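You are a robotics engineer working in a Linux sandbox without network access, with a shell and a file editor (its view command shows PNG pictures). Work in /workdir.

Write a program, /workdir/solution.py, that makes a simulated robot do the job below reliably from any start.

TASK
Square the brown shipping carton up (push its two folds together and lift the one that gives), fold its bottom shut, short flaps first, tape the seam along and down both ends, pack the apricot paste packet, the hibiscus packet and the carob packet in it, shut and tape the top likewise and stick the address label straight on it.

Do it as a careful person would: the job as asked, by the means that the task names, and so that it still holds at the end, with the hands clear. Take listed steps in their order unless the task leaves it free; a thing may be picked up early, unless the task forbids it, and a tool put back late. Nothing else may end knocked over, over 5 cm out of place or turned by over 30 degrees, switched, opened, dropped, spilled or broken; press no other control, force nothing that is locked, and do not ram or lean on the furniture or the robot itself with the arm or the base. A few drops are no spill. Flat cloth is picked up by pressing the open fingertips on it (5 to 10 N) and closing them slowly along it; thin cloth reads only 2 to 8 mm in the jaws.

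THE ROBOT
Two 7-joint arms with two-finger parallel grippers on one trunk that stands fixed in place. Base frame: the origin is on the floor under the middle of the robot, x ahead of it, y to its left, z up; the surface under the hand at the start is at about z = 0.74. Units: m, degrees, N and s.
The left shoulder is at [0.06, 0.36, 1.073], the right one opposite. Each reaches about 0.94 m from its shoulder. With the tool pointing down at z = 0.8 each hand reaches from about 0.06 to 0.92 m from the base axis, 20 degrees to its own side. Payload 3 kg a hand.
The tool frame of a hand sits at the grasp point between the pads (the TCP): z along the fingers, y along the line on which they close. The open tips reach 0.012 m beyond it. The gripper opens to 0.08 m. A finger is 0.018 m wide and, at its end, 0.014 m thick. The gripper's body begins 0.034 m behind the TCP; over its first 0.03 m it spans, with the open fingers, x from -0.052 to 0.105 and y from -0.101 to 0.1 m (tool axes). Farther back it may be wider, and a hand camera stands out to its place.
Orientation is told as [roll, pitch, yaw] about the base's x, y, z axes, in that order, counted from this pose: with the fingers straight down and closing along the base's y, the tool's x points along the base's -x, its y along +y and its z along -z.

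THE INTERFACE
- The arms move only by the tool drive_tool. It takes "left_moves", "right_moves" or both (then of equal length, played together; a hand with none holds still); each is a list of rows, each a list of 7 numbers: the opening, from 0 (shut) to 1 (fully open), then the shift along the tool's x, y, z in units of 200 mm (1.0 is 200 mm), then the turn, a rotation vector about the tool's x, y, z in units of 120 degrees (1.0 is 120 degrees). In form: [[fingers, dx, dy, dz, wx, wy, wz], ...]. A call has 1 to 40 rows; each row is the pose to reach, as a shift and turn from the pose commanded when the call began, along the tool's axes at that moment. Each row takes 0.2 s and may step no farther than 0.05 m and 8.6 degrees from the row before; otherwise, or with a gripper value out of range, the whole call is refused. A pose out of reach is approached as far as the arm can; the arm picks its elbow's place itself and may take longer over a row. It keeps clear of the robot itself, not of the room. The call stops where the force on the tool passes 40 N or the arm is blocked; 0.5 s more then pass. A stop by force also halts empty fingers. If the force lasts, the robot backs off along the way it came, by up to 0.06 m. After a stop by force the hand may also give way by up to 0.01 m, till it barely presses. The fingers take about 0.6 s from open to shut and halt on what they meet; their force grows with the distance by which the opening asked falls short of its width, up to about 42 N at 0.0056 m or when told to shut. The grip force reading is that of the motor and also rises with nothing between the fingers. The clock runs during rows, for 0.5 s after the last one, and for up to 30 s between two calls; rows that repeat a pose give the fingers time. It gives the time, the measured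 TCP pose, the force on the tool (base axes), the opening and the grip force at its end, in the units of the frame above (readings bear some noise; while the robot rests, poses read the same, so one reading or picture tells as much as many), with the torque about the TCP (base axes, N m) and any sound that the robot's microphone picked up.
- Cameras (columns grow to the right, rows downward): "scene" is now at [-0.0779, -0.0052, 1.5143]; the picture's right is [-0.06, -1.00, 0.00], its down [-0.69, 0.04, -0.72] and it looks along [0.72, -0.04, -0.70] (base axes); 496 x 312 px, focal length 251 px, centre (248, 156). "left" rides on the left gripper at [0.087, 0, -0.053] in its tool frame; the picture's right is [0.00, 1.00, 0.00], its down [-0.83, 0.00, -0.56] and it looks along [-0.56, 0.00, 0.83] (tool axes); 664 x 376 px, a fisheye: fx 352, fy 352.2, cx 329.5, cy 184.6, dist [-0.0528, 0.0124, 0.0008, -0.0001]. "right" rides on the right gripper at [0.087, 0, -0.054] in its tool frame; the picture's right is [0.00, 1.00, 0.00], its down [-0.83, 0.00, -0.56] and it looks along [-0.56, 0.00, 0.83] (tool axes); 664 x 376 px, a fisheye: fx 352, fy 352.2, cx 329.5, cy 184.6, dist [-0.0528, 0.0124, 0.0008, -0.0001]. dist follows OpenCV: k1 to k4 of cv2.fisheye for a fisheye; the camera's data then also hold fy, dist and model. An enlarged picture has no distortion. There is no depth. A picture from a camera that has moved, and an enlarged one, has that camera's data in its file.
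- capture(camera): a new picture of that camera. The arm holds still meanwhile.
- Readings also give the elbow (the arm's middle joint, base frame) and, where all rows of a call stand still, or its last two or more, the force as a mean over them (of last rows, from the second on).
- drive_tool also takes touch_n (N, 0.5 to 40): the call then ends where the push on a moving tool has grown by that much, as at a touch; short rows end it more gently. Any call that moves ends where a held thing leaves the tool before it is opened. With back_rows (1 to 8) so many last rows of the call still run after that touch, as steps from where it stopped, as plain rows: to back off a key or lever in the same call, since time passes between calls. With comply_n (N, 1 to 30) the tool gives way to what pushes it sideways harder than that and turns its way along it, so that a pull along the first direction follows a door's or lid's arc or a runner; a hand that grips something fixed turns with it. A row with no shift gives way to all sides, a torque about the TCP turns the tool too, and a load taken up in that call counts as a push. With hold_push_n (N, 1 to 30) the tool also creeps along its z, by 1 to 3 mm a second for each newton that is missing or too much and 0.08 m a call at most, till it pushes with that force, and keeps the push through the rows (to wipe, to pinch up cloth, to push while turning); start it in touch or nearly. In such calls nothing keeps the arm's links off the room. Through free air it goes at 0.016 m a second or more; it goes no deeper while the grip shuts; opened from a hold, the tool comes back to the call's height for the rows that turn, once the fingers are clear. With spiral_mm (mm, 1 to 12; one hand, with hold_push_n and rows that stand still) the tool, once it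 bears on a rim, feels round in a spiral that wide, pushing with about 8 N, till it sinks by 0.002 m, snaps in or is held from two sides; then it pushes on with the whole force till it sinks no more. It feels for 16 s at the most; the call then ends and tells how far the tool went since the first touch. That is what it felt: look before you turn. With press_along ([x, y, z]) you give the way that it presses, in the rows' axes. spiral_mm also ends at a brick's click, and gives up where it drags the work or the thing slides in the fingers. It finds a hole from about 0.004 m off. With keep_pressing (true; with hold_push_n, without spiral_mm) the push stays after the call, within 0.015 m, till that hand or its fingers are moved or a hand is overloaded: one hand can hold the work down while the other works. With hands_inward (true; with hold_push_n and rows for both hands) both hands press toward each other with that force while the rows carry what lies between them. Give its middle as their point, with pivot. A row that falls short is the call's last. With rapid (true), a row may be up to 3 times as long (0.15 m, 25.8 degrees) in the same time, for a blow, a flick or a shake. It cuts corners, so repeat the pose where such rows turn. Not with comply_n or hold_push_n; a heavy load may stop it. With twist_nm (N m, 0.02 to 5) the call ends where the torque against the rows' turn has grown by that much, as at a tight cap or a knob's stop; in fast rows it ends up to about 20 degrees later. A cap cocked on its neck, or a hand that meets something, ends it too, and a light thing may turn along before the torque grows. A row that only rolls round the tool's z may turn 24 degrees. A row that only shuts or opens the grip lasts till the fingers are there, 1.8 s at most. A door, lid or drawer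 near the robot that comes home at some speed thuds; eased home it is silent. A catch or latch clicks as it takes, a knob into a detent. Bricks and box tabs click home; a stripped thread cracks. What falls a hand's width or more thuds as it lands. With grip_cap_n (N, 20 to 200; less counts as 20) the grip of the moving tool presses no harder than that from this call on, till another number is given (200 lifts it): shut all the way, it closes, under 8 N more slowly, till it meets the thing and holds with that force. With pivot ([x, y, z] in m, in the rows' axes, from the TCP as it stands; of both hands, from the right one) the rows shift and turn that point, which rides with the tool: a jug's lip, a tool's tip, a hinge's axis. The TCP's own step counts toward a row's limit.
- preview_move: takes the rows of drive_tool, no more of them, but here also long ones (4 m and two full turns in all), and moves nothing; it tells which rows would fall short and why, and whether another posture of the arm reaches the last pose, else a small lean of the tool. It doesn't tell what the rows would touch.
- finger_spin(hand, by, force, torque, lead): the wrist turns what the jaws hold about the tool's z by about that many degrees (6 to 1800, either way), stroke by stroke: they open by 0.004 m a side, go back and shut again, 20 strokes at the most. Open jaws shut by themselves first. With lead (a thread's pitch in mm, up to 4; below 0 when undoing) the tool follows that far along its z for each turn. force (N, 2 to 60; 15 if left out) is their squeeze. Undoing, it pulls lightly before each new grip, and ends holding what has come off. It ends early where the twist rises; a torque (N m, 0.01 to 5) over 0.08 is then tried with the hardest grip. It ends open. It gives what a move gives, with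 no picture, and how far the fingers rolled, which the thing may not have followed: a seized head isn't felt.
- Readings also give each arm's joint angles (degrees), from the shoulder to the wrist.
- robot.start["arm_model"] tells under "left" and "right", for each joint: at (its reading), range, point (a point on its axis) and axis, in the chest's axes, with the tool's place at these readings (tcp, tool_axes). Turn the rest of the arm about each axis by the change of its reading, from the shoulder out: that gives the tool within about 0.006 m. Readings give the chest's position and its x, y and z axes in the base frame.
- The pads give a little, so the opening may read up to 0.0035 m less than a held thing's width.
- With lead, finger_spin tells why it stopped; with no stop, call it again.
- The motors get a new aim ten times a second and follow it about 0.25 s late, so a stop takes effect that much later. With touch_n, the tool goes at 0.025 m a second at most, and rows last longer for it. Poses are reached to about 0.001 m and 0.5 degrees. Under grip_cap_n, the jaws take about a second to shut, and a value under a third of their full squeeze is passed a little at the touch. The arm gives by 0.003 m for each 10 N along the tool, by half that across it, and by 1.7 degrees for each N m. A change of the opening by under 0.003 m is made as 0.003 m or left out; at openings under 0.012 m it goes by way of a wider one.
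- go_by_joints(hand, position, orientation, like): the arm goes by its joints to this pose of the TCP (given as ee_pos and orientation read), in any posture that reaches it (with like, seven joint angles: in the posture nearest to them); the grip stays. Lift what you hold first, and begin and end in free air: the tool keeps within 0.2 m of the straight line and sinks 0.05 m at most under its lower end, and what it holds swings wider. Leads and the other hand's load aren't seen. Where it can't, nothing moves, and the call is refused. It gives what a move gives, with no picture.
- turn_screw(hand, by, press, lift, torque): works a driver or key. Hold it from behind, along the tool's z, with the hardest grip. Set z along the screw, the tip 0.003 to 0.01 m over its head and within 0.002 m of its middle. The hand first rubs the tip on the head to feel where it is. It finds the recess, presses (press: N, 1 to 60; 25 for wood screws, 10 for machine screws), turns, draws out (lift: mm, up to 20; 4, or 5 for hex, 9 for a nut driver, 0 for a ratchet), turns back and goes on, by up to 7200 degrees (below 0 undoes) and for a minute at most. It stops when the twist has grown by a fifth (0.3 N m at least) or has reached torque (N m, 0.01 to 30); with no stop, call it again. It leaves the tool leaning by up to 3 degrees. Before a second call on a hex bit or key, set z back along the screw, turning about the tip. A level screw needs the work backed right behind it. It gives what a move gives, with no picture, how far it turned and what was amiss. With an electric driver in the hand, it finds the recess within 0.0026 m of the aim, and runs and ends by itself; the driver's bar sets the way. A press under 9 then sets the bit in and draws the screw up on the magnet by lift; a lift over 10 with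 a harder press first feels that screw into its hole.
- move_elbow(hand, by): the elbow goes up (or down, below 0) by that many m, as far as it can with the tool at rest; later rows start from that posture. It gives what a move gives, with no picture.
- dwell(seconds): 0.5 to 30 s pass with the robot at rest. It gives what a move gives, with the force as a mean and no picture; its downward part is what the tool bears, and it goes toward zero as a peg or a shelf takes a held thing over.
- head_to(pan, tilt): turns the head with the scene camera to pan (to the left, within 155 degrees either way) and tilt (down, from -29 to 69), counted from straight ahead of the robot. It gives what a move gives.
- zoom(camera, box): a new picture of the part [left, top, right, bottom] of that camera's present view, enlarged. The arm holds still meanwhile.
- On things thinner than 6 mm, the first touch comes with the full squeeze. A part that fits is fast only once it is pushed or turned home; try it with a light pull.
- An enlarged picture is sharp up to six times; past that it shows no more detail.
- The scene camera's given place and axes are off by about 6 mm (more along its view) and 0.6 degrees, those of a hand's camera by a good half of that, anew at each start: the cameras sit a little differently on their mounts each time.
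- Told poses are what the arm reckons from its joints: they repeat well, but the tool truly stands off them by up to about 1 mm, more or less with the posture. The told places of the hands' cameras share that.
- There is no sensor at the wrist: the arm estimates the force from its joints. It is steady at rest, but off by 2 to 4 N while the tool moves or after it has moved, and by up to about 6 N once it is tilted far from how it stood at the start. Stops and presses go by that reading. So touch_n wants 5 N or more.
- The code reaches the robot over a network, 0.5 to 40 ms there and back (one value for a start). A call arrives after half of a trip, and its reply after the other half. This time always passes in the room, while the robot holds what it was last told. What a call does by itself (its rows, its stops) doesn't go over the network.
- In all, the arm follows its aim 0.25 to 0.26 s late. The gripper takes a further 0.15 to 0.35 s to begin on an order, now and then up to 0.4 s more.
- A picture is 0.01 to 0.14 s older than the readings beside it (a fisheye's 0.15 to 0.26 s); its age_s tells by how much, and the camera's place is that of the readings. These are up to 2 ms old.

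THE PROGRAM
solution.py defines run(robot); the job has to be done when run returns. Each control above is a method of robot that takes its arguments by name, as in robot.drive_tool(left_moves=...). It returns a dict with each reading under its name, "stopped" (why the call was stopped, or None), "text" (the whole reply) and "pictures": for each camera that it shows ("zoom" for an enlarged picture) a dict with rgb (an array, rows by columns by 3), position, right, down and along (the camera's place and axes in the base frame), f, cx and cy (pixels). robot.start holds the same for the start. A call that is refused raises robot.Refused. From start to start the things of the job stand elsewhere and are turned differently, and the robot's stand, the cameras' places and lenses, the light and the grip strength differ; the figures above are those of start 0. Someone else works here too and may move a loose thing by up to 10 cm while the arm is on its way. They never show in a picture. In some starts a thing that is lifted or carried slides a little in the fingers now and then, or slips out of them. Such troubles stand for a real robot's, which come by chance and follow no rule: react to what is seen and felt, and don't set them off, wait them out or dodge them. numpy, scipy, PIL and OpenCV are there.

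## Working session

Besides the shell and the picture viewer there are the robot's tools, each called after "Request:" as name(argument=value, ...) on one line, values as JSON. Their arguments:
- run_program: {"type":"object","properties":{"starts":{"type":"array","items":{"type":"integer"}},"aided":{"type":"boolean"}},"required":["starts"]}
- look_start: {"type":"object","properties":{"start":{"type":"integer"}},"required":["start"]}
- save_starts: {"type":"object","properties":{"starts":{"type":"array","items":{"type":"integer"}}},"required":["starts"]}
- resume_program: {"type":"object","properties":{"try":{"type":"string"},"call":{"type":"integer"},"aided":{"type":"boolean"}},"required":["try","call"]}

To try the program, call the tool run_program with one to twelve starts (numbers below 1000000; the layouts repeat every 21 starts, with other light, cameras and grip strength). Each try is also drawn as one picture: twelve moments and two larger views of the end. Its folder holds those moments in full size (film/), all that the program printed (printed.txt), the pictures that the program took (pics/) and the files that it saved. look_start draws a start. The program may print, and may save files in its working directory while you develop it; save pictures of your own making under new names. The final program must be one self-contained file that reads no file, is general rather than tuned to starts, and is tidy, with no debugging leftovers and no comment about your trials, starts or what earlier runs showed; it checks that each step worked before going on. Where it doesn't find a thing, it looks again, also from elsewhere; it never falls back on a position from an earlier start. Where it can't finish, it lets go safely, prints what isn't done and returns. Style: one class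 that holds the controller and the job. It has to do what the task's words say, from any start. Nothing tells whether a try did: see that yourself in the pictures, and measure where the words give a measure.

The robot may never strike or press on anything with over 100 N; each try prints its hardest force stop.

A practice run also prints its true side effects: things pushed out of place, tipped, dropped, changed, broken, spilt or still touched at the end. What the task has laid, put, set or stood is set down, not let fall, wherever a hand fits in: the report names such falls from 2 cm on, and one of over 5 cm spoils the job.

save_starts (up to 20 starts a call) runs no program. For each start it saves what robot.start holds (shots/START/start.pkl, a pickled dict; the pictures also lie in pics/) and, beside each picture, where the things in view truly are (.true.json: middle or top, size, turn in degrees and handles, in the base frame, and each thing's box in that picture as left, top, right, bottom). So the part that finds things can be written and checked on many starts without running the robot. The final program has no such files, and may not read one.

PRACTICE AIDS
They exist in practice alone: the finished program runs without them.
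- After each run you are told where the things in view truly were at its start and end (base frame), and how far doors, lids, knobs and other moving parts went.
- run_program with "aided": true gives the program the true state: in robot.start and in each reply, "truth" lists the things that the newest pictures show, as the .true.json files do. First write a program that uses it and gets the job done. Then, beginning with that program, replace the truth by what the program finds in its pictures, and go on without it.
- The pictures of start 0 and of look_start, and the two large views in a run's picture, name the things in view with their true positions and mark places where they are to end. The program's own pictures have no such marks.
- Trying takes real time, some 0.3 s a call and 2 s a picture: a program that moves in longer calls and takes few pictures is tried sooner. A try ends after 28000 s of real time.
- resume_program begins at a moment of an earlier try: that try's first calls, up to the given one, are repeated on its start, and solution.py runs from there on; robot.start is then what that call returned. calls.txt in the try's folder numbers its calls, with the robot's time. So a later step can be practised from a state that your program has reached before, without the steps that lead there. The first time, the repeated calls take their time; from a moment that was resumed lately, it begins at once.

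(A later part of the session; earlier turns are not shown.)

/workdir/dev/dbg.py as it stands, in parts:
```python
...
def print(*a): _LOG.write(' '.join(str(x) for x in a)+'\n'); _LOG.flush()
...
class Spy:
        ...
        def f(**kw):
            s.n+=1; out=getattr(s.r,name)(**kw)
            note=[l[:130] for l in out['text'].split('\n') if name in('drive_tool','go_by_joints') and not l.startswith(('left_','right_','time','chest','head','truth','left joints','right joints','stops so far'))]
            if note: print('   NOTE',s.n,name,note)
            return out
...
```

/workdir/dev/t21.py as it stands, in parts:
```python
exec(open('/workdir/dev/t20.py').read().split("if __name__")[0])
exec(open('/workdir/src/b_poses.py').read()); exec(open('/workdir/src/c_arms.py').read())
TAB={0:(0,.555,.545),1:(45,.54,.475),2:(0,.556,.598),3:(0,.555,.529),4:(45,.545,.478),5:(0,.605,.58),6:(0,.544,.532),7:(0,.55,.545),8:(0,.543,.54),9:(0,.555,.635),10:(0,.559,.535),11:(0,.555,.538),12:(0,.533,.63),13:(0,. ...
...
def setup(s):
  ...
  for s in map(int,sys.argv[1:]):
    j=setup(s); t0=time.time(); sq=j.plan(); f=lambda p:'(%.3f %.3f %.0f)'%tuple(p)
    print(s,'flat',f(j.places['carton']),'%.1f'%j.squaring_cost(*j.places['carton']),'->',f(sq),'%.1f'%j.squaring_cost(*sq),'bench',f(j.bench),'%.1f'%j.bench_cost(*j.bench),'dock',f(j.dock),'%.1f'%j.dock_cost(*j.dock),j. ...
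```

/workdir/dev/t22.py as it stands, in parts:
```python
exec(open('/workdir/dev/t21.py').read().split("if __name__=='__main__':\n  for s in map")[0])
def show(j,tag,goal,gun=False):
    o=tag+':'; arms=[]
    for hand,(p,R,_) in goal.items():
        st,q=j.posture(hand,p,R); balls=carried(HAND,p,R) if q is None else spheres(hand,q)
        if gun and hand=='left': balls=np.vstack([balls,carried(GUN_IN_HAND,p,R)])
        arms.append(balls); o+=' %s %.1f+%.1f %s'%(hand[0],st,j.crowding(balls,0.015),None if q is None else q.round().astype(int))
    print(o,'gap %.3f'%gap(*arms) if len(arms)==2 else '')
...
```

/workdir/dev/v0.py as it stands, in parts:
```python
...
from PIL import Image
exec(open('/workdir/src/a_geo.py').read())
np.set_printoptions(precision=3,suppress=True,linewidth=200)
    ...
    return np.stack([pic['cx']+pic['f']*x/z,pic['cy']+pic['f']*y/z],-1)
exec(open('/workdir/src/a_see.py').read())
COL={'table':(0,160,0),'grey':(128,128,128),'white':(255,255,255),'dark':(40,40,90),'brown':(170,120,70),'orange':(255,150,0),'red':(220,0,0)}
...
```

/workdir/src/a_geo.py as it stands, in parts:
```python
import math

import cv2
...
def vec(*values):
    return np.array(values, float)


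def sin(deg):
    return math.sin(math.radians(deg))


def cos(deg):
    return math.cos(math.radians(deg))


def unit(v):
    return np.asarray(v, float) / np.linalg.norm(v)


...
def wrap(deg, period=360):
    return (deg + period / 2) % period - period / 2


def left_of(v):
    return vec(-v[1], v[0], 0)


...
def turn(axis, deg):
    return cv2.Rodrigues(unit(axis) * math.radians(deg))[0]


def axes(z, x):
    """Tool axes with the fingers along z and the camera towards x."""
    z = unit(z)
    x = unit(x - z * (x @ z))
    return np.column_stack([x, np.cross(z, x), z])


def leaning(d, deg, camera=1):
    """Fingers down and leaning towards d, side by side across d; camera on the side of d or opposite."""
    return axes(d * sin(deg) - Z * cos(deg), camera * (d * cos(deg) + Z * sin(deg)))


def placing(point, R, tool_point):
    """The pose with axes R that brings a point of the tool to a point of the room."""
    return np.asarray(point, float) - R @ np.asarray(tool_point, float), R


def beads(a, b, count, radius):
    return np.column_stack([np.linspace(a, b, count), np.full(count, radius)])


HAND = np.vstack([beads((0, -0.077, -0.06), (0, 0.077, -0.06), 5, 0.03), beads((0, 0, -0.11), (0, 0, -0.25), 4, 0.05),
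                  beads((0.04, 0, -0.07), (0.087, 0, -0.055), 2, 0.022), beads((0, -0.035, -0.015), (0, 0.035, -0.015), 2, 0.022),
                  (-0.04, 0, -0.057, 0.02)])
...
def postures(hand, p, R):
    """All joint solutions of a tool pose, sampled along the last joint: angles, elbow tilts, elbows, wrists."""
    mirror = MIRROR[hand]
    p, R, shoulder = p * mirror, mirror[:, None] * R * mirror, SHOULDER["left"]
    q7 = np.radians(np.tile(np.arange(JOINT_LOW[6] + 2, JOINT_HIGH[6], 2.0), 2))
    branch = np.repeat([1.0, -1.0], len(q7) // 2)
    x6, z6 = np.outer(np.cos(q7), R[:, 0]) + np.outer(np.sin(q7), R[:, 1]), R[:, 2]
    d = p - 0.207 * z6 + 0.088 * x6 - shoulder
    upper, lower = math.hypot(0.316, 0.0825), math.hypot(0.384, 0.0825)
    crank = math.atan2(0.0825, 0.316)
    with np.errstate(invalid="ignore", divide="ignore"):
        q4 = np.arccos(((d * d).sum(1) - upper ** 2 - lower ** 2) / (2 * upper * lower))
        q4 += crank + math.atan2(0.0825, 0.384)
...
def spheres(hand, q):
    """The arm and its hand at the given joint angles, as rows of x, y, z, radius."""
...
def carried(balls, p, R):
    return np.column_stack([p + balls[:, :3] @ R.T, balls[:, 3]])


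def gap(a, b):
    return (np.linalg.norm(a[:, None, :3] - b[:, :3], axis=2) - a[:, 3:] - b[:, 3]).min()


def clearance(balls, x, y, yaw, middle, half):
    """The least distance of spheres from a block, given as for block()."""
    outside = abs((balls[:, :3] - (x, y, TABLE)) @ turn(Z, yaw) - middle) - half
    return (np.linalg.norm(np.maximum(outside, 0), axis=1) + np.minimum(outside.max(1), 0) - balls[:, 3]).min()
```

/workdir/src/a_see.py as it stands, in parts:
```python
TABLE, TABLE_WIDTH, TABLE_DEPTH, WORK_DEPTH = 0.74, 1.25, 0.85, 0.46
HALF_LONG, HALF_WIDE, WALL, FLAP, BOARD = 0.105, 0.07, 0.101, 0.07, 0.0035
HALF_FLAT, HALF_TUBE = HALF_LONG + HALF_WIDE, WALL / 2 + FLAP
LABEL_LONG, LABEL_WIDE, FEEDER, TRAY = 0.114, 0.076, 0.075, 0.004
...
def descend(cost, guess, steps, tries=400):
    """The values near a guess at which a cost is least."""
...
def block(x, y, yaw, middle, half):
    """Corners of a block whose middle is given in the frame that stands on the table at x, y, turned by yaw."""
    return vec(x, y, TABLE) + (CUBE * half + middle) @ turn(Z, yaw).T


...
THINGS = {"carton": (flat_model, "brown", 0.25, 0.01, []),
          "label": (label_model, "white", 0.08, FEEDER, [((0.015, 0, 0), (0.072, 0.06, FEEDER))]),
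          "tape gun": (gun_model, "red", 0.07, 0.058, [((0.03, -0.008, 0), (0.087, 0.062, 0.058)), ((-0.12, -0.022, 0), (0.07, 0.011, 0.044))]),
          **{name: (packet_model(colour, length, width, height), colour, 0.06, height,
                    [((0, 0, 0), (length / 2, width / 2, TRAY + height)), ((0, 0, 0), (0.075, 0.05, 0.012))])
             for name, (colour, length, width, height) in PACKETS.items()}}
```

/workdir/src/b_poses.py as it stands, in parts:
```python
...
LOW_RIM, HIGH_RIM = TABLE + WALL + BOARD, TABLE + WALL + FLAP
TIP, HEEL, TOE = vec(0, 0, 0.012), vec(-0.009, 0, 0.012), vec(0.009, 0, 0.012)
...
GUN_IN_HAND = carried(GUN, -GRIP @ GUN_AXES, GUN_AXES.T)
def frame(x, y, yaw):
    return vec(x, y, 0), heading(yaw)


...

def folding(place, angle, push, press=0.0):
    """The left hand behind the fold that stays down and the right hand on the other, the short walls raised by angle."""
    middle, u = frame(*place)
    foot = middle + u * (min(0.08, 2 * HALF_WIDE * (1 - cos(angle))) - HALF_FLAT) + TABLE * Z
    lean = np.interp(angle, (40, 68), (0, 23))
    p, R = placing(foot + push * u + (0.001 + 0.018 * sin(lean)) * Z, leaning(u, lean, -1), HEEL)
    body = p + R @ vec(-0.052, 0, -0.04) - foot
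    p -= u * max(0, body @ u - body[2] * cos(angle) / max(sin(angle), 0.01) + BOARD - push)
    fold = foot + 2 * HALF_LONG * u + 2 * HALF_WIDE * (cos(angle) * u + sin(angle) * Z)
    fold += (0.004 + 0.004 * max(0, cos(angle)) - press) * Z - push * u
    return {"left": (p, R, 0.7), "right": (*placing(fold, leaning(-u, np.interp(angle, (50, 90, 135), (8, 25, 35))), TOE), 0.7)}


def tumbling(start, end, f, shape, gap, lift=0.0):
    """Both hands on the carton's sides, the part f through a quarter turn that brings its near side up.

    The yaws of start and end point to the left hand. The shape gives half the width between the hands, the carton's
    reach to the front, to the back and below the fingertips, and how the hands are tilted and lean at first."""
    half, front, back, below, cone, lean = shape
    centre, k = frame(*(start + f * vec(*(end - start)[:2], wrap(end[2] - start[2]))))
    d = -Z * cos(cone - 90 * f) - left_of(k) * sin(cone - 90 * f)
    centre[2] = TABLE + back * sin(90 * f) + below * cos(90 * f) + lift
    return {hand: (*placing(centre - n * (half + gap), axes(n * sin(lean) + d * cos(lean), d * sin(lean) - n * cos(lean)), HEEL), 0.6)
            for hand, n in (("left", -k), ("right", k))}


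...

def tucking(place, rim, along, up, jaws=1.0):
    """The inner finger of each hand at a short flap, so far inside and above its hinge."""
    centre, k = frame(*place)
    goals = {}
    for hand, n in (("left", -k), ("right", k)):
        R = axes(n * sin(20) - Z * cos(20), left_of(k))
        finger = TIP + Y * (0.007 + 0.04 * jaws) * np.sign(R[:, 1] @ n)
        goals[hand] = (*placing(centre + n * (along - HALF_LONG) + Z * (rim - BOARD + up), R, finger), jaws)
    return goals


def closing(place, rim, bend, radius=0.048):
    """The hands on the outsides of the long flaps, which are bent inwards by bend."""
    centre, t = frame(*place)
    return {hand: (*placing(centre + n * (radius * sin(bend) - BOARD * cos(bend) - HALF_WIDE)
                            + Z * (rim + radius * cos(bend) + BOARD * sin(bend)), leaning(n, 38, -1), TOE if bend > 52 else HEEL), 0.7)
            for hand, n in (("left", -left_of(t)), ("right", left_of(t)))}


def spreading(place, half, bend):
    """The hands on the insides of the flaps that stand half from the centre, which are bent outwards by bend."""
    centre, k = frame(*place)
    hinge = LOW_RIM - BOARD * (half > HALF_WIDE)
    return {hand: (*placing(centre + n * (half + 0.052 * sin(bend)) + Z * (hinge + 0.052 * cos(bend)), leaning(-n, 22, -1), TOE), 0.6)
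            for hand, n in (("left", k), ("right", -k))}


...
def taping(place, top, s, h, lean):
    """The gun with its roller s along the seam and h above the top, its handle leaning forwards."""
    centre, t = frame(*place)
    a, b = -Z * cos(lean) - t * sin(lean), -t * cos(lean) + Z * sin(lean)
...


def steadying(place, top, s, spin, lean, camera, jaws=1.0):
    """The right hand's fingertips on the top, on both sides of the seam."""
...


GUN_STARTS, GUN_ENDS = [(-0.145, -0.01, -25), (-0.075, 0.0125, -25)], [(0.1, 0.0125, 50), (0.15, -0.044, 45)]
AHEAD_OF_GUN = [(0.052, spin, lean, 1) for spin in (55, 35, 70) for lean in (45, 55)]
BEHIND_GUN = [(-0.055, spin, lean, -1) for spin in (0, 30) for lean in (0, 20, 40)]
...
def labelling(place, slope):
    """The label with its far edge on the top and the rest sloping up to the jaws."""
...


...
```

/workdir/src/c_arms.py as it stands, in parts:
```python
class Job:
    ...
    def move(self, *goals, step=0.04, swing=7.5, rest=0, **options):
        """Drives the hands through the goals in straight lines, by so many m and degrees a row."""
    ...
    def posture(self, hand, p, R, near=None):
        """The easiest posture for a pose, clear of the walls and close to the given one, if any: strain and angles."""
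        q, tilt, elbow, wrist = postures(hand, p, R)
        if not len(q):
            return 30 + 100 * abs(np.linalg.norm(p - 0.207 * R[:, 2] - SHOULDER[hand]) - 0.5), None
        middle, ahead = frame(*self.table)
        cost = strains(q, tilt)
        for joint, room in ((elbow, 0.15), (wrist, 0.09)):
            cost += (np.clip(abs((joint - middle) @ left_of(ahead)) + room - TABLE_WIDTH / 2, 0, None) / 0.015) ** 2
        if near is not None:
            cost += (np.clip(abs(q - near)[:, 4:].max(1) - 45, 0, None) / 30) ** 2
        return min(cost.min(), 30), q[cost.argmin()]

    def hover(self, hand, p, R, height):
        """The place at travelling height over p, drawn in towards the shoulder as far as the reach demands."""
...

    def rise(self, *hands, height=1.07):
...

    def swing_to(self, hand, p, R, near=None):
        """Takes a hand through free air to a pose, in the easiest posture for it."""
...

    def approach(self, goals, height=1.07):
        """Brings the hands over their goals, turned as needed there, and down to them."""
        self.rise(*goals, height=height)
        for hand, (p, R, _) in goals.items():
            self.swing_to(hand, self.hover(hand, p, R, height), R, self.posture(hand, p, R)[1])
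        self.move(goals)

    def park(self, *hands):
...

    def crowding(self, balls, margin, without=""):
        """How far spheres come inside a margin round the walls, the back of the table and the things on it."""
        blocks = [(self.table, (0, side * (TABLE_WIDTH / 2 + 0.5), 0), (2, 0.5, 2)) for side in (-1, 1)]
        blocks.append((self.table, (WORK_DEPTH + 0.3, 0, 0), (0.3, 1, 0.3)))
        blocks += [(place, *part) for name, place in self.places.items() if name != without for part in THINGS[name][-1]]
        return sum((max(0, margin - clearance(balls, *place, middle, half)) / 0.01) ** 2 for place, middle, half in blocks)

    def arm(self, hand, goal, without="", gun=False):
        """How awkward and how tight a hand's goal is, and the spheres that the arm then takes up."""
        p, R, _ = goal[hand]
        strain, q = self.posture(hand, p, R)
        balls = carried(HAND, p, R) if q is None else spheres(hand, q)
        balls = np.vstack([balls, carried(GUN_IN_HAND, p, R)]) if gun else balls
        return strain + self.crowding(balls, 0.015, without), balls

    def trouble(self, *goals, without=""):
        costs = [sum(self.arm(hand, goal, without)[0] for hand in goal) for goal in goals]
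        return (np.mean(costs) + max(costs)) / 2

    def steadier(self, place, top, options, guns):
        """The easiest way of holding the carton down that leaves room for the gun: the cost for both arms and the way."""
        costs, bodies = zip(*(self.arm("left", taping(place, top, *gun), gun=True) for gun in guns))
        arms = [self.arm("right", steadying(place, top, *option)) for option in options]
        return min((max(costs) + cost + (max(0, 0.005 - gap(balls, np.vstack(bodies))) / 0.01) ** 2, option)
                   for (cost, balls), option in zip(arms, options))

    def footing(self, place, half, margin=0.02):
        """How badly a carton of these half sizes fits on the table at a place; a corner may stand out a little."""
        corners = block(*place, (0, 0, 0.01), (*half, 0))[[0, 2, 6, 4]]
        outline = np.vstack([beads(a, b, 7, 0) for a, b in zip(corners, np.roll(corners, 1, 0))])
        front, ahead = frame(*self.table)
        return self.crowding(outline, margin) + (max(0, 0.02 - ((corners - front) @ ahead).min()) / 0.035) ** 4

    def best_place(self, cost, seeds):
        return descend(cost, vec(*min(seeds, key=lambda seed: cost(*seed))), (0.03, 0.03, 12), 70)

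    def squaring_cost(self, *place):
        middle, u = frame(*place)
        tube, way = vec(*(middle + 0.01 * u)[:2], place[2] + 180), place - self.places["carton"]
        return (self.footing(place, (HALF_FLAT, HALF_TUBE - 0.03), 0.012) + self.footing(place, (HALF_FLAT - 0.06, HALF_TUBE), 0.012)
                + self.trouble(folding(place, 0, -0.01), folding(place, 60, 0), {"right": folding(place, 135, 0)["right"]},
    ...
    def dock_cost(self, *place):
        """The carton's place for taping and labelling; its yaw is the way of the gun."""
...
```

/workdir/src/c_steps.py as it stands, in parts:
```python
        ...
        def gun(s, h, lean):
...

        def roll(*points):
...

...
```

```bash
cd /workdir; cat > dev/t23.py <<'E'
exec(open('/workdir/dev/t22.py').read().split("if __name__=='__main__':\n  j=setup(4)")[0])
j=setup(4)
for place in (vec(0.631,0.399,-106),vec(0.63,0.35,-100),vec(0.62,0.36,-70)):
  middle,u=frame(*place); tube=vec(*(middle+0.01*u)[:2],place[2]+180); print(place,'foot',j.footing(place, (HALF_FLAT, HALF_TUBE - 0.03), 0.012), j.footing(place, (HALF_FLAT - 0.06, HALF_TUBE), 0.012))
  for a in (0,60,135): show(j,'fold%d'%a,folding(place,a,0))
  show(j,'tumble',tumbling(tube,tube,0,TUBE_UP,0.015))
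j=setup(19)
for place in (vec(0.68,-0.03,25),vec(0.68,-0.07,25)):
  across=place+90*Z; print(place,'foot',j.footing(place,(.1085,.0735)),j.dock_cost(*place))
  for top in (LOW_RIM,):
    for g in GUN_STARTS: show(j,'gs',{**taping(place,top,*g),**steadying(place,top,0.052,55,55,1)},True)
    for g in GUN_ENDS: show(j,'ge',{**taping(place,top,*g),**steadying(place,top,-0.055,30,20,-1)},True)
E
python3 dev/t23.py
```

```text
[   0.631    0.399 -106.   ] foot 0.8507361701867879 0.0
fold0: l 0.0+0.0 [ -17   46   -2   99    3   34 -127] r 0.8+0.0 [  30   68   27   65  -28   46 -195] gap 0.147
fold60: l 0.0+0.0 [ -15   45   -2  100   22   46 -139] r 0.8+0.0 [  22   56   35   75  -30   48 -193] gap 0.105
fold135: l 0.0+26.7 [ -24   55   -1   79   21   62 -143] r 61.4+0.0 None gap 0.099
tumble: l 1.1+0.2 [ -56   52   30   97   47   66 -197] r 0.7+0.0 [  46   56    5   77 -155   23   95] gap 0.256
[   0.63    0.35 -100.  ] foot 13.667065226200059 1.041051540200184
fold0: l 0.0+0.0 [ -15   42   -1  108    2   30 -117] r 1.4+0.0 [  18   66   36   74  -39   45 -199] gap 0.155
fold60: l 0.0+0.0 [ -11   41   -1  108   25   40 -133] r 1.6+0.0 [  10   55   44   83  -37   48 -199] gap 0.105
fold135: l 0.0+0.0 [ -22   48    0   93   24   54 -139] r 5.0+0.0 [  27   87   59   40  -48   41 -207] gap 0.099
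tumble: l 1.6+0.0 [ -67   53   45  111   46   50 -197] r 41.4+0.0 None gap 0.256
[  0.62   0.36 -70.  ] foot 0.4104435471315727 0.5288152353273118
fold0: l 0.1+0.0 [-11  32  -7 129  11  19 -97] r 62.6+14.6 None gap 0.180
fold60: l 0.0+0.0 [ -10   33   -3  126   45   26 -123] r 61.3+0.0 None gap 0.111
fold135: l 0.0+0.1 [ -20   33   -4  124   49   35 -137] r 64.4+0.0 None gap 0.099
tumble: l 3.0+0.0 [  42   60  -66  140  137  102 -201] r 0.3+0.0 [  46   62   -8   69  117   39 -191] gap 0.122
[ 0.68 -0.03 25.  ] foot 0.23608148611212953 2.704429315790587
gs: l 0.5+0.0 [ 14  18  31 137 152  70 -21] r 0.0+0.0 [25 46 -5 90 85 47 57] gap 0.055
gs: l 0.1+0.0 [ 24  16  14 132 146  70 -11] r 0.0+0.0 [25 46 -5 90 85 47 57] gap 0.006
ge: l 0.0+0.0 [ 11  55   1  68 123  58  95] r 0.1+0.0 [ 33  30  -4 116  33  19 -55] gap 0.103
ge: l 0.1+0.0 [ 11  69   0  50 121  58  95] r 0.1+0.0 [ 33  30  -4 116  33  19 -55] gap 0.139
[ 0.68 -0.07 25.  ] foot 0.23608148611212953 3.76882506795331
gs: l 0.7+0.0 [  8  25  41 130 153  65 -27] r 0.0+0.0 [18 44  0 94 81 47 55] gap 0.062
gs: l 0.2+0.0 [ 26  20  17 127 149  66 -13] r 0.0+0.0 [18 44  0 94 81 47 55] gap 0.006
ge: l 0.0+0.0 [ 14  57   2  63 124  54  95] r 0.1+0.0 [ 30  28  -4 119  36  19 -61] gap 0.103
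ge: l 0.5+0.0 [ 15  73  -4  43 124  55  97] r 0.1+0.0 [ 30  28  -4 119  36  19 -61] gap 0.139
```

```bash
cd /workdir; python3 - <<'E'
s=open('src/a_geo.py').read()
s=s[:s.index('def clearance(')]+'''def clearances(balls, blocks):
    """The least distance of spheres from each block: rows of x, y, yaw, middle and half sizes, as for block()."""
    dx, dy, up = balls[:, :1] - blocks[:, 0], balls[:, 1:2] - blocks[:, 1], balls[:, 2:3] - TABLE + 0 * blocks[:, 0]
    c, s = np.cos(np.radians(blocks[:, 2])), np.sin(np.radians(blocks[:, 2]))
    outside = abs(np.dstack([c * dx + s * dy, c * dy - s * dx, up]) - blocks[:, 3:6]) - blocks[:, 6:]
    return (np.linalg.norm(np.maximum(outside, 0), axis=2) + np.minimum(outside.max(2), 0) - balls[:, 3:]).min(0)
'''
s=s.replace('''    return np.column_stack([np.linspace(a, b, count), np.full(count, radius)])''','''    """Spheres on a line, as rows of x, y, z, radius."""
    return vec(*a, radius) + np.arange(count)[:, None] / (count - 1) * vec(*np.subtract(b, a), 0)''')
s=s.replace('''    return cv2.Rodrigues(unit(axis) * math.radians(deg))[0]''','''    return cv2.Rodrigues(axis * (math.radians(deg) / math.hypot(*axis)))[0]''')
s=s.replace('''    return np.asarray(v, float) / np.linalg.norm(v)''','''    return v / math.hypot(*v)''')
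s=s.replace("JOINT_HIGH[6], 2.0)","JOINT_HIGH[6], 3.0)")
open('src/a_geo.py','w').write(s)

s=open('src/b_poses.py').read()
s=s.replace("def folding(place, angle, push, press=0.0):","def folding(place, camera, angle, push, press=0.0):")
s=s.replace('''    return {"left": (p, R, 0.7), "right": (*placing(fold, leaning(-u, np.interp(angle, (50, 90, 135), (8, 25, 35))), TOE), 0.7)}''','''    slanted = leaning(-u, np.interp(angle, (50, 90, 135), (8, 25, 35)), camera)
    return {"left": (p, R, 0.7), "right": (*placing(fold, slanted, TOE if camera > 0 else HEEL), 0.7)}''')
a,b=s.index('def tumbling('),s.index('def tucking(')
s=s[:a]+'''def between(start, end, f):
    return start + f * vec(*(end - start)[:2], wrap(end[2] - start[2]))


def tumbling(start, end, shape, tilt, f, gap, lift=0.0):
    """Both hands on the carton's sides, the part f through a quarter turn that brings its near side up.

    The yaws of start and end point to the left hand. The shape gives half the width between the hands, how far the
    carton reaches behind and below the fingertips and the hands' lean; tilt is how far they point ahead at first."""
    half, back, below, lean = shape
    centre, k = frame(*between(start, end, f))
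    d = -Z * cos(tilt - 90 * f) - left_of(k) * sin(tilt - 90 * f)
    centre[2] = TABLE + back * sin(90 * f) + below * cos(90 * f) + lift
    return {hand: (*placing(centre - n * (half + gap), axes(n * sin(lean) + d * cos(lean), d * sin(lean) - n * cos(lean)), HEEL), 0.6)
            for hand, n in (("left", -k), ("right", k))}


TUBE_UP = (HALF_LONG + BOARD, HALF_TUBE, 0.09, 50)
BOX_OVER = (HALF_WIDE + BOARD, HALF_LONG + BOARD, 0.1, 55)
BOX_UP = (HALF_WIDE + BOARD, 0.075, HALF_LONG + BOARD, 50)


'''+s[b:]
open('src/b_poses.py','w').write(s)

s=open('src/c_arms.py').read()
s=s.replace('''cost += (np.clip(abs(q - near)[:, 4:].max(1) - 45, 0, None) / 30) ** 2''','''cost += (np.clip(abs(q - near)[:, 4:].max(1) - 40, 0, None) / 20) ** 2''')
s=s.replace('''    def approach(self, goals, height=1.07):
        """Brings the hands over their goals, turned as needed there, and down to them."""
        self.rise(*goals, height=height)
        for hand, (p, R, _) in goals.items():
            self.swing_to(hand, self.hover(hand, p, R, height), R, self.posture(hand, p, R)[1])
        self.move(goals)
''','''    def course(self, hand, way):
        """Strains and postures in which a hand goes through the goals of a way without a jump."""
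        course = [(0, None)]
        for goal in way[::-1]:
            course.insert(0, self.posture(hand, *goal[hand][:2], course[0][1]))
        return course[:-1]

    def approach(self, *way, height=1.07):
        """Brings the hands over the first goal of a way, in postures that suit all of it, and down to that goal."""
        self.rise(*way[0], height=height)
        for hand, (p, R, _) in way[0].items():
            self.swing_to(hand, self.hover(hand, p, R, height), R, self.course(hand, way)[0][1])
        self.move(way[0])
''')
a=s.index('    def crowding('); 
s=s[:a]+'''    def crowding(self, balls, margin, without=""):
        """How far spheres come inside a margin round the walls, the table, its back part and the things on it."""
        blocks = [(*self.table, 0, side * (TABLE_WIDTH / 2 + 0.5), 0, 2, 0.5, 2) for side in (-1, 1)]
        blocks += [(*self.table, WORK_DEPTH + 0.3, 0, 0, 0.3, 1, 0.3), (*self.table, 0.5, 0, -0.1 - margin, 0.5, 1, 0.1)]
        blocks += [(*place, *part) for name, place in self.places.items() if name != without for part in THINGS[name][-1]]
        return ((np.maximum(0, margin - clearances(balls, np.array(blocks))) / 0.01) ** 2).sum()

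    def sweep(self, hand, way, without="", gun=False):
        """How awkward and how tight a way is for an arm, and the spheres that the arm takes up on it."""
        course = self.course(hand, way)
        balls = [carried(HAND, *goal[hand][:2]) if q is None else spheres(hand, q) for goal, (_, q) in zip(way, course)]
        balls = np.vstack(balls + [carried(GUN_IN_HAND, *goal[hand][:2]) for goal in way if gun])
        return max(strain for strain, _ in course) + self.crowding(balls, 0.015, without), balls

    def trouble(self, *way, without=""):
        return sum(self.sweep(hand, [goal for goal in way if hand in goal], without)[0] for hand in way[0])

    def folder(self, place):
        """The better side for the right hand's camera in squaring: the cost and the side."""
        return min((self.trouble(folding(place, camera, 0, -0.01), folding(place, camera, 60, 0),
                                 {"right": folding(place, camera, 135, 0)["right"]}), camera) for camera in (1, -1))

    def tumbler(self, start, end, shape, tilts=(35, 50)):
        """The best tilt of the hands for a quarter turn: the cost and the tilt."""
        return min((self.trouble(*(tumbling(start, end, shape, tilt, f, 0.015) for f in (0, 0.25, 0.5, 0.75, 1))), tilt) for tilt in tilts)

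    def steadier(self, place, top, options, guns):
        """The easiest way of holding the carton down that leaves room for the gun: the cost for both arms and the way."""
        cost, left = self.sweep("left", [taping(place, top, *gun) for gun in guns], gun=True)
        arms = [self.sweep("right", [steadying(place, top, *option)]) for option in options]
        return min((cost + strain + (max(0, 0.005 - gap(left, right)) / 0.01) ** 2, option) for (strain, right), option in zip(arms, options))

    def footing(self, place, half, margin=0.02):
        """How badly a carton of these half sizes fits on the table at a place; a corner may stand out a little."""
        corners = block(*place, (0, 0, 0.01), (*half, 0))[[0, 2, 6, 4]]
        outline = np.vstack([beads(a, b, 7, 0) for a, b in zip(corners, np.roll(corners, 1, 0))])
        front, ahead = frame(*self.table)
        return self.crowding(outline, margin) + (max(0, 0.02 - ((corners - front) @ ahead).min()) / 0.035) ** 4

    def squaring_cost(self, place):
        middle, u = frame(*place)
        way = place - self.places["carton"]
        yield math.hypot(*way[:2]) / 0.1 + abs(wrap(way[2])) / 90
        yield self.footing(place, (HALF_FLAT, HALF_TUBE - 0.03), 0.012) + self.footing(place, (HALF_FLAT - 0.06, HALF_TUBE), 0.012)
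        yield self.folder(place)[0]
        yield self.tumbler(vec(*(middle + 0.01 * u)[:2], place[2] + 180), self.bench, TUBE_UP)[0] / 2

    def bench_cost(self, place):
        """The carton's place for the work in which the hands face each other; its yaw points to the left hand."""
        yield max(self.footing(place + side * Z, (HALF_LONG + BOARD, HALF_WIDE + BOARD)) for side in (0, 90))
        yield self.trouble(tucking(place, LOW_RIM, -0.075, 0.022, 0.2), tucking(place, HIGH_RIM, 0.038, 0.02)) / 2
        yield self.trouble(spreading(place, HALF_LONG, 90), spreading(place, HALF_WIDE, -16)) / 2
        yield self.tumbler(place, place, BOX_UP)[0] / 2

    def dock_cost(self, place):
        """The carton's place for taping and labelling; its yaw is the way of the gun."""
        yield self.footing(place, (HALF_LONG + BOARD, HALF_WIDE + BOARD))
        yield self.steadier(place, LOW_RIM, BEHIND_GUN[:3], GUN_ENDS)[0]
        yield self.steadier(place, HIGH_RIM, AHEAD_OF_GUN[:4], GUN_STARTS)[0]
        yield self.steadier(place, LOW_RIM, AHEAD_OF_GUN[:4], GUN_STARTS)[0]
        yield self.trouble(closing(place, LOW_RIM, -70, 0.08), closing(place, HIGH_RIM, 90)) / 2 + self.trouble(labelling(place, 0)) / 2
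        yield self.tumbler(place + 90 * Z, self.bench, BOX_OVER)[0] / 2

    def best_place(self, costs, yaws):
        """The place round the carton with the least sum of costs; hopeless ones are dropped early."""
        def total(*place):
            for cost in itertools.accumulate(costs(vec(*place))):
                if cost > best[0] + 5:
                    return cost + 10
            best[:] = min(best, [cost, place])
            return cost

        front, ahead = frame(*self.table)
        middle = front + left_of(ahead) * ((frame(*self.places["carton"])[0] - front) @ left_of(ahead))
        best = [math.inf, None]
        for depth, side, yaw in itertools.product((0.15, 0.12, 0.19, 0.23, 0.28), (0, 0.04, -0.04, 0.08, -0.08, 0.12), yaws):
            total(*(middle + depth * ahead + side * left_of(ahead))[:2], yaw)
        descend(total, vec(*best[1]), (0.02, 0.02, 7), 40)
        return vec(*best[1])
'''
open('src/c_arms.py','w').write(s)
s=open('src/a_geo.py').read().replace("import math\n","import itertools\nimport math\n",1); open('src/a_geo.py','w').write(s)
s=open('src/a_see.py').read()
s=s.replace("[((0.015, 0, 0), (0.072, 0.06, FEEDER))]","[(0.015, 0, 0, 0.072, 0.06, FEEDER)]").replace("[((0.03, -0.008, 0), (0.087, 0.062, 0.058)), ((-0.12, -0.022, 0), (0.07, 0.011, 0.044))]","[(0.03, -0.008, 0, 0.087, 0.062, 0.058), (-0.12, -0.022, 0, 0.07, 0.011, 0.044)]").replace("[((0, 0, 0), (length / 2, width / 2, TRAY + height)), ((0, 0, 0), (0.075, 0.05, 0.012))]","[(0, 0, 0, length / 2, width / 2, TRAY + height), (0, 0, 0, 0.075, 0.05, 0.012)]")
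open('src/a_see.py','w').write(s)
s=open('dev/t21.py').read()
s=s[:s.index("    j=setup(s); t0")]+'''    j=setup(s); t0=time.time(); j.bench=j.best_place(j.bench_cost,(90,105,75,120)); j.dock=j.best_place(j.dock_cost,(25,10,40)); sq=j.best_place(j.squaring_cost,range(-120,-44,15)); f=lambda p,c:'(%.3f %.3f %.0f)'%tuple(p)+'+'.join('%.0f'%x for x in c(p))
    print(s,'flat',f(j.places['carton'],j.squaring_cost),'->',f(sq,j.squaring_cost),j.folder(sq)[1],'B',f(j.bench,j.bench_cost),'D',f(j.dock,j.dock_cost),'%.0fs'%(time.time()-t0),flush=True)
'''
open('dev/t21.py','w').write(s)
E
(python3 dev/t21.py 0 1 2 3 4 5 6 7 8 9 > tmp/p1 &  python3 dev/t21.py 10 11 12 13 14 15 16 17 18 19 20 > tmp/p2; wait); cat tmp/p1 tmp/p2
```

```text
0 flat (0.694 -0.032 -85)0+0+0+0 -> (0.705 -0.056 -85)0+0+0+0 1 B (0.681 -0.001 91)0+0+0+0 D (0.687 0.023 25)0+0+0+0+0+0 16s
1 flat (0.680 0.391 55)0+0+125+180 -> (0.651 0.351 -113)2+3+2+6 -1 B (0.588 0.354 94)0+0+0+2 D (0.597 0.302 16)6+9+2+2+0+1 13s
2 flat (0.754 -0.067 -89)0+0+21+13 -> (0.812 -0.045 -81)1+0+7+2 1 B (0.710 0.002 89)0+0+0+2 D (0.683 0.010 24)0+0+0+0+0+1 16s
3 flat (0.738 -0.107 -97)0+0+11+9 -> (0.720 -0.082 -71)1+0+0+0 1 B (0.678 -0.059 91)0+0+0+0 D (0.683 0.012 24)0+0+0+0+0+0 16s
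4 flat (0.611 0.386 -45)0+0+85+43 -> (0.636 0.367 -115)1+5+2+7 -1 B (0.611 0.332 92)0+0+0+2 D (0.566 0.336 15)7+8+3+2+0+2 13s
5 flat (0.745 -0.093 -84)0+0+22+7 -> (0.798 -0.034 -80)1+0+1+1 -1 B (0.736 -0.042 91)0+0+0+1 D (0.714 0.049 27)2+1+0+0+1+1 13s
6 flat (0.680 -0.081 -95)0+0+21+8 -> (0.740 -0.100 -64)1+0+0+1 -1 B (0.698 -0.087 92)0+0+0+0 D (0.672 -0.002 23)0+0+0+0+0+0 13s
7 flat (0.727 -0.083 -94)0+0+7+2 -> (0.716 -0.067 -87)0+0+0+0 1 B (0.689 0.011 92)0+0+0+0 D (0.684 0.021 25)0+0+0+0+0+0 15s
8 flat (0.725 -0.115 -64)0+0+1+1 -> (0.723 -0.114 -73)0+0+0+0 1 B (0.678 -0.060 91)0+0+0+0 D (0.674 0.005 23)0+0+0+0+0+1 17s
9 flat (0.676 -0.056 -103)0+2+18+4 -> (0.723 -0.007 -118)1+2+7+1 -1 B (0.676 -0.026 93)0+0+0+0 D (0.680 0.041 23)0+0+0+0+0+1 15s
10 flat (0.734 -0.176 -79)0+1+28+9 -> (0.797 -0.110 -87)1+0+0+0 1 B (0.682 -0.110 91)0+0+0+0 D (0.681 -0.035 23)0+1+0+0+0+1 16s
11 flat (0.745 -0.135 -90)0+0+17+9 -> (0.731 -0.095 -61)1+0+1+1 -1 B (0.684 -0.092 90)0+0+0+0 D (0.678 -0.018 23)0+0+0+0+0+0 16s
12 flat (0.691 -0.073 -110)0+0+18+10 -> (0.772 -0.033 -88)1+0+0+0 1 B (0.691 -0.039 89)0+0+0+0 D (0.666 0.065 24)0+0+0+0+0+0 16s
13 flat (0.745 -0.085 -90)0+0+16+9 -> (0.710 -0.046 -58)1+0+0+1 -1 B (0.685 -0.046 91)0+0+0+0 D (0.668 -0.004 23)0+0+0+0+0+0 15s
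14 flat (0.712 0.024 -78)0+0+1+0 -> (0.724 0.037 -78)0+0+0+0 -1 B (0.691 0.039 91)0+0+0+0 D (0.692 0.089 27)0+0+0+0+0+0 15s
15 flat (0.704 -0.040 -87)0+0+1+0 -> (0.710 -0.042 -76)0+0+0+0 -1 B (0.693 -0.037 89)0+0+0+0 D (0.683 0.043 23)0+0+0+0+0+0 15s
16 flat (0.637 0.338 -44)0+0+91+47 -> (0.667 0.340 -116)1+5+2+8 -1 B (0.629 0.320 91)0+0+0+1 D (0.598 0.314 17)6+7+3+2+0+2 11s
17 flat (0.735 -0.058 -107)0+0+8+7 -> (0.728 -0.038 -73)1+0+0+0 1 B (0.690 0.013 91)0+0+0+0 D (0.697 0.046 27)0+0+0+0+0+0 15s
18 flat (0.723 -0.012 -103)0+0+12+6 -> (0.800 -0.022 -88)1+0+0+0 1 B (0.701 -0.015 90)0+0+0+0 D (0.695 0.049 27)0+0+0+0+0+0 16s
19 flat (0.745 -0.135 -90)0+0+16+9 -> (0.730 -0.087 -71)1+0+0+0 1 B (0.684 -0.093 90)0+0+0+0 D (0.684 0.012 24)0+0+0+0+0+0 16s
20 flat (0.745 -0.135 -90)0+0+16+9 -> (0.729 -0.088 -71)1+0+0+0 -1 B (0.684 -0.093 90)0+0+0+0 D (0.677 0.004 23)0+0+0+0+0+0 14s
```

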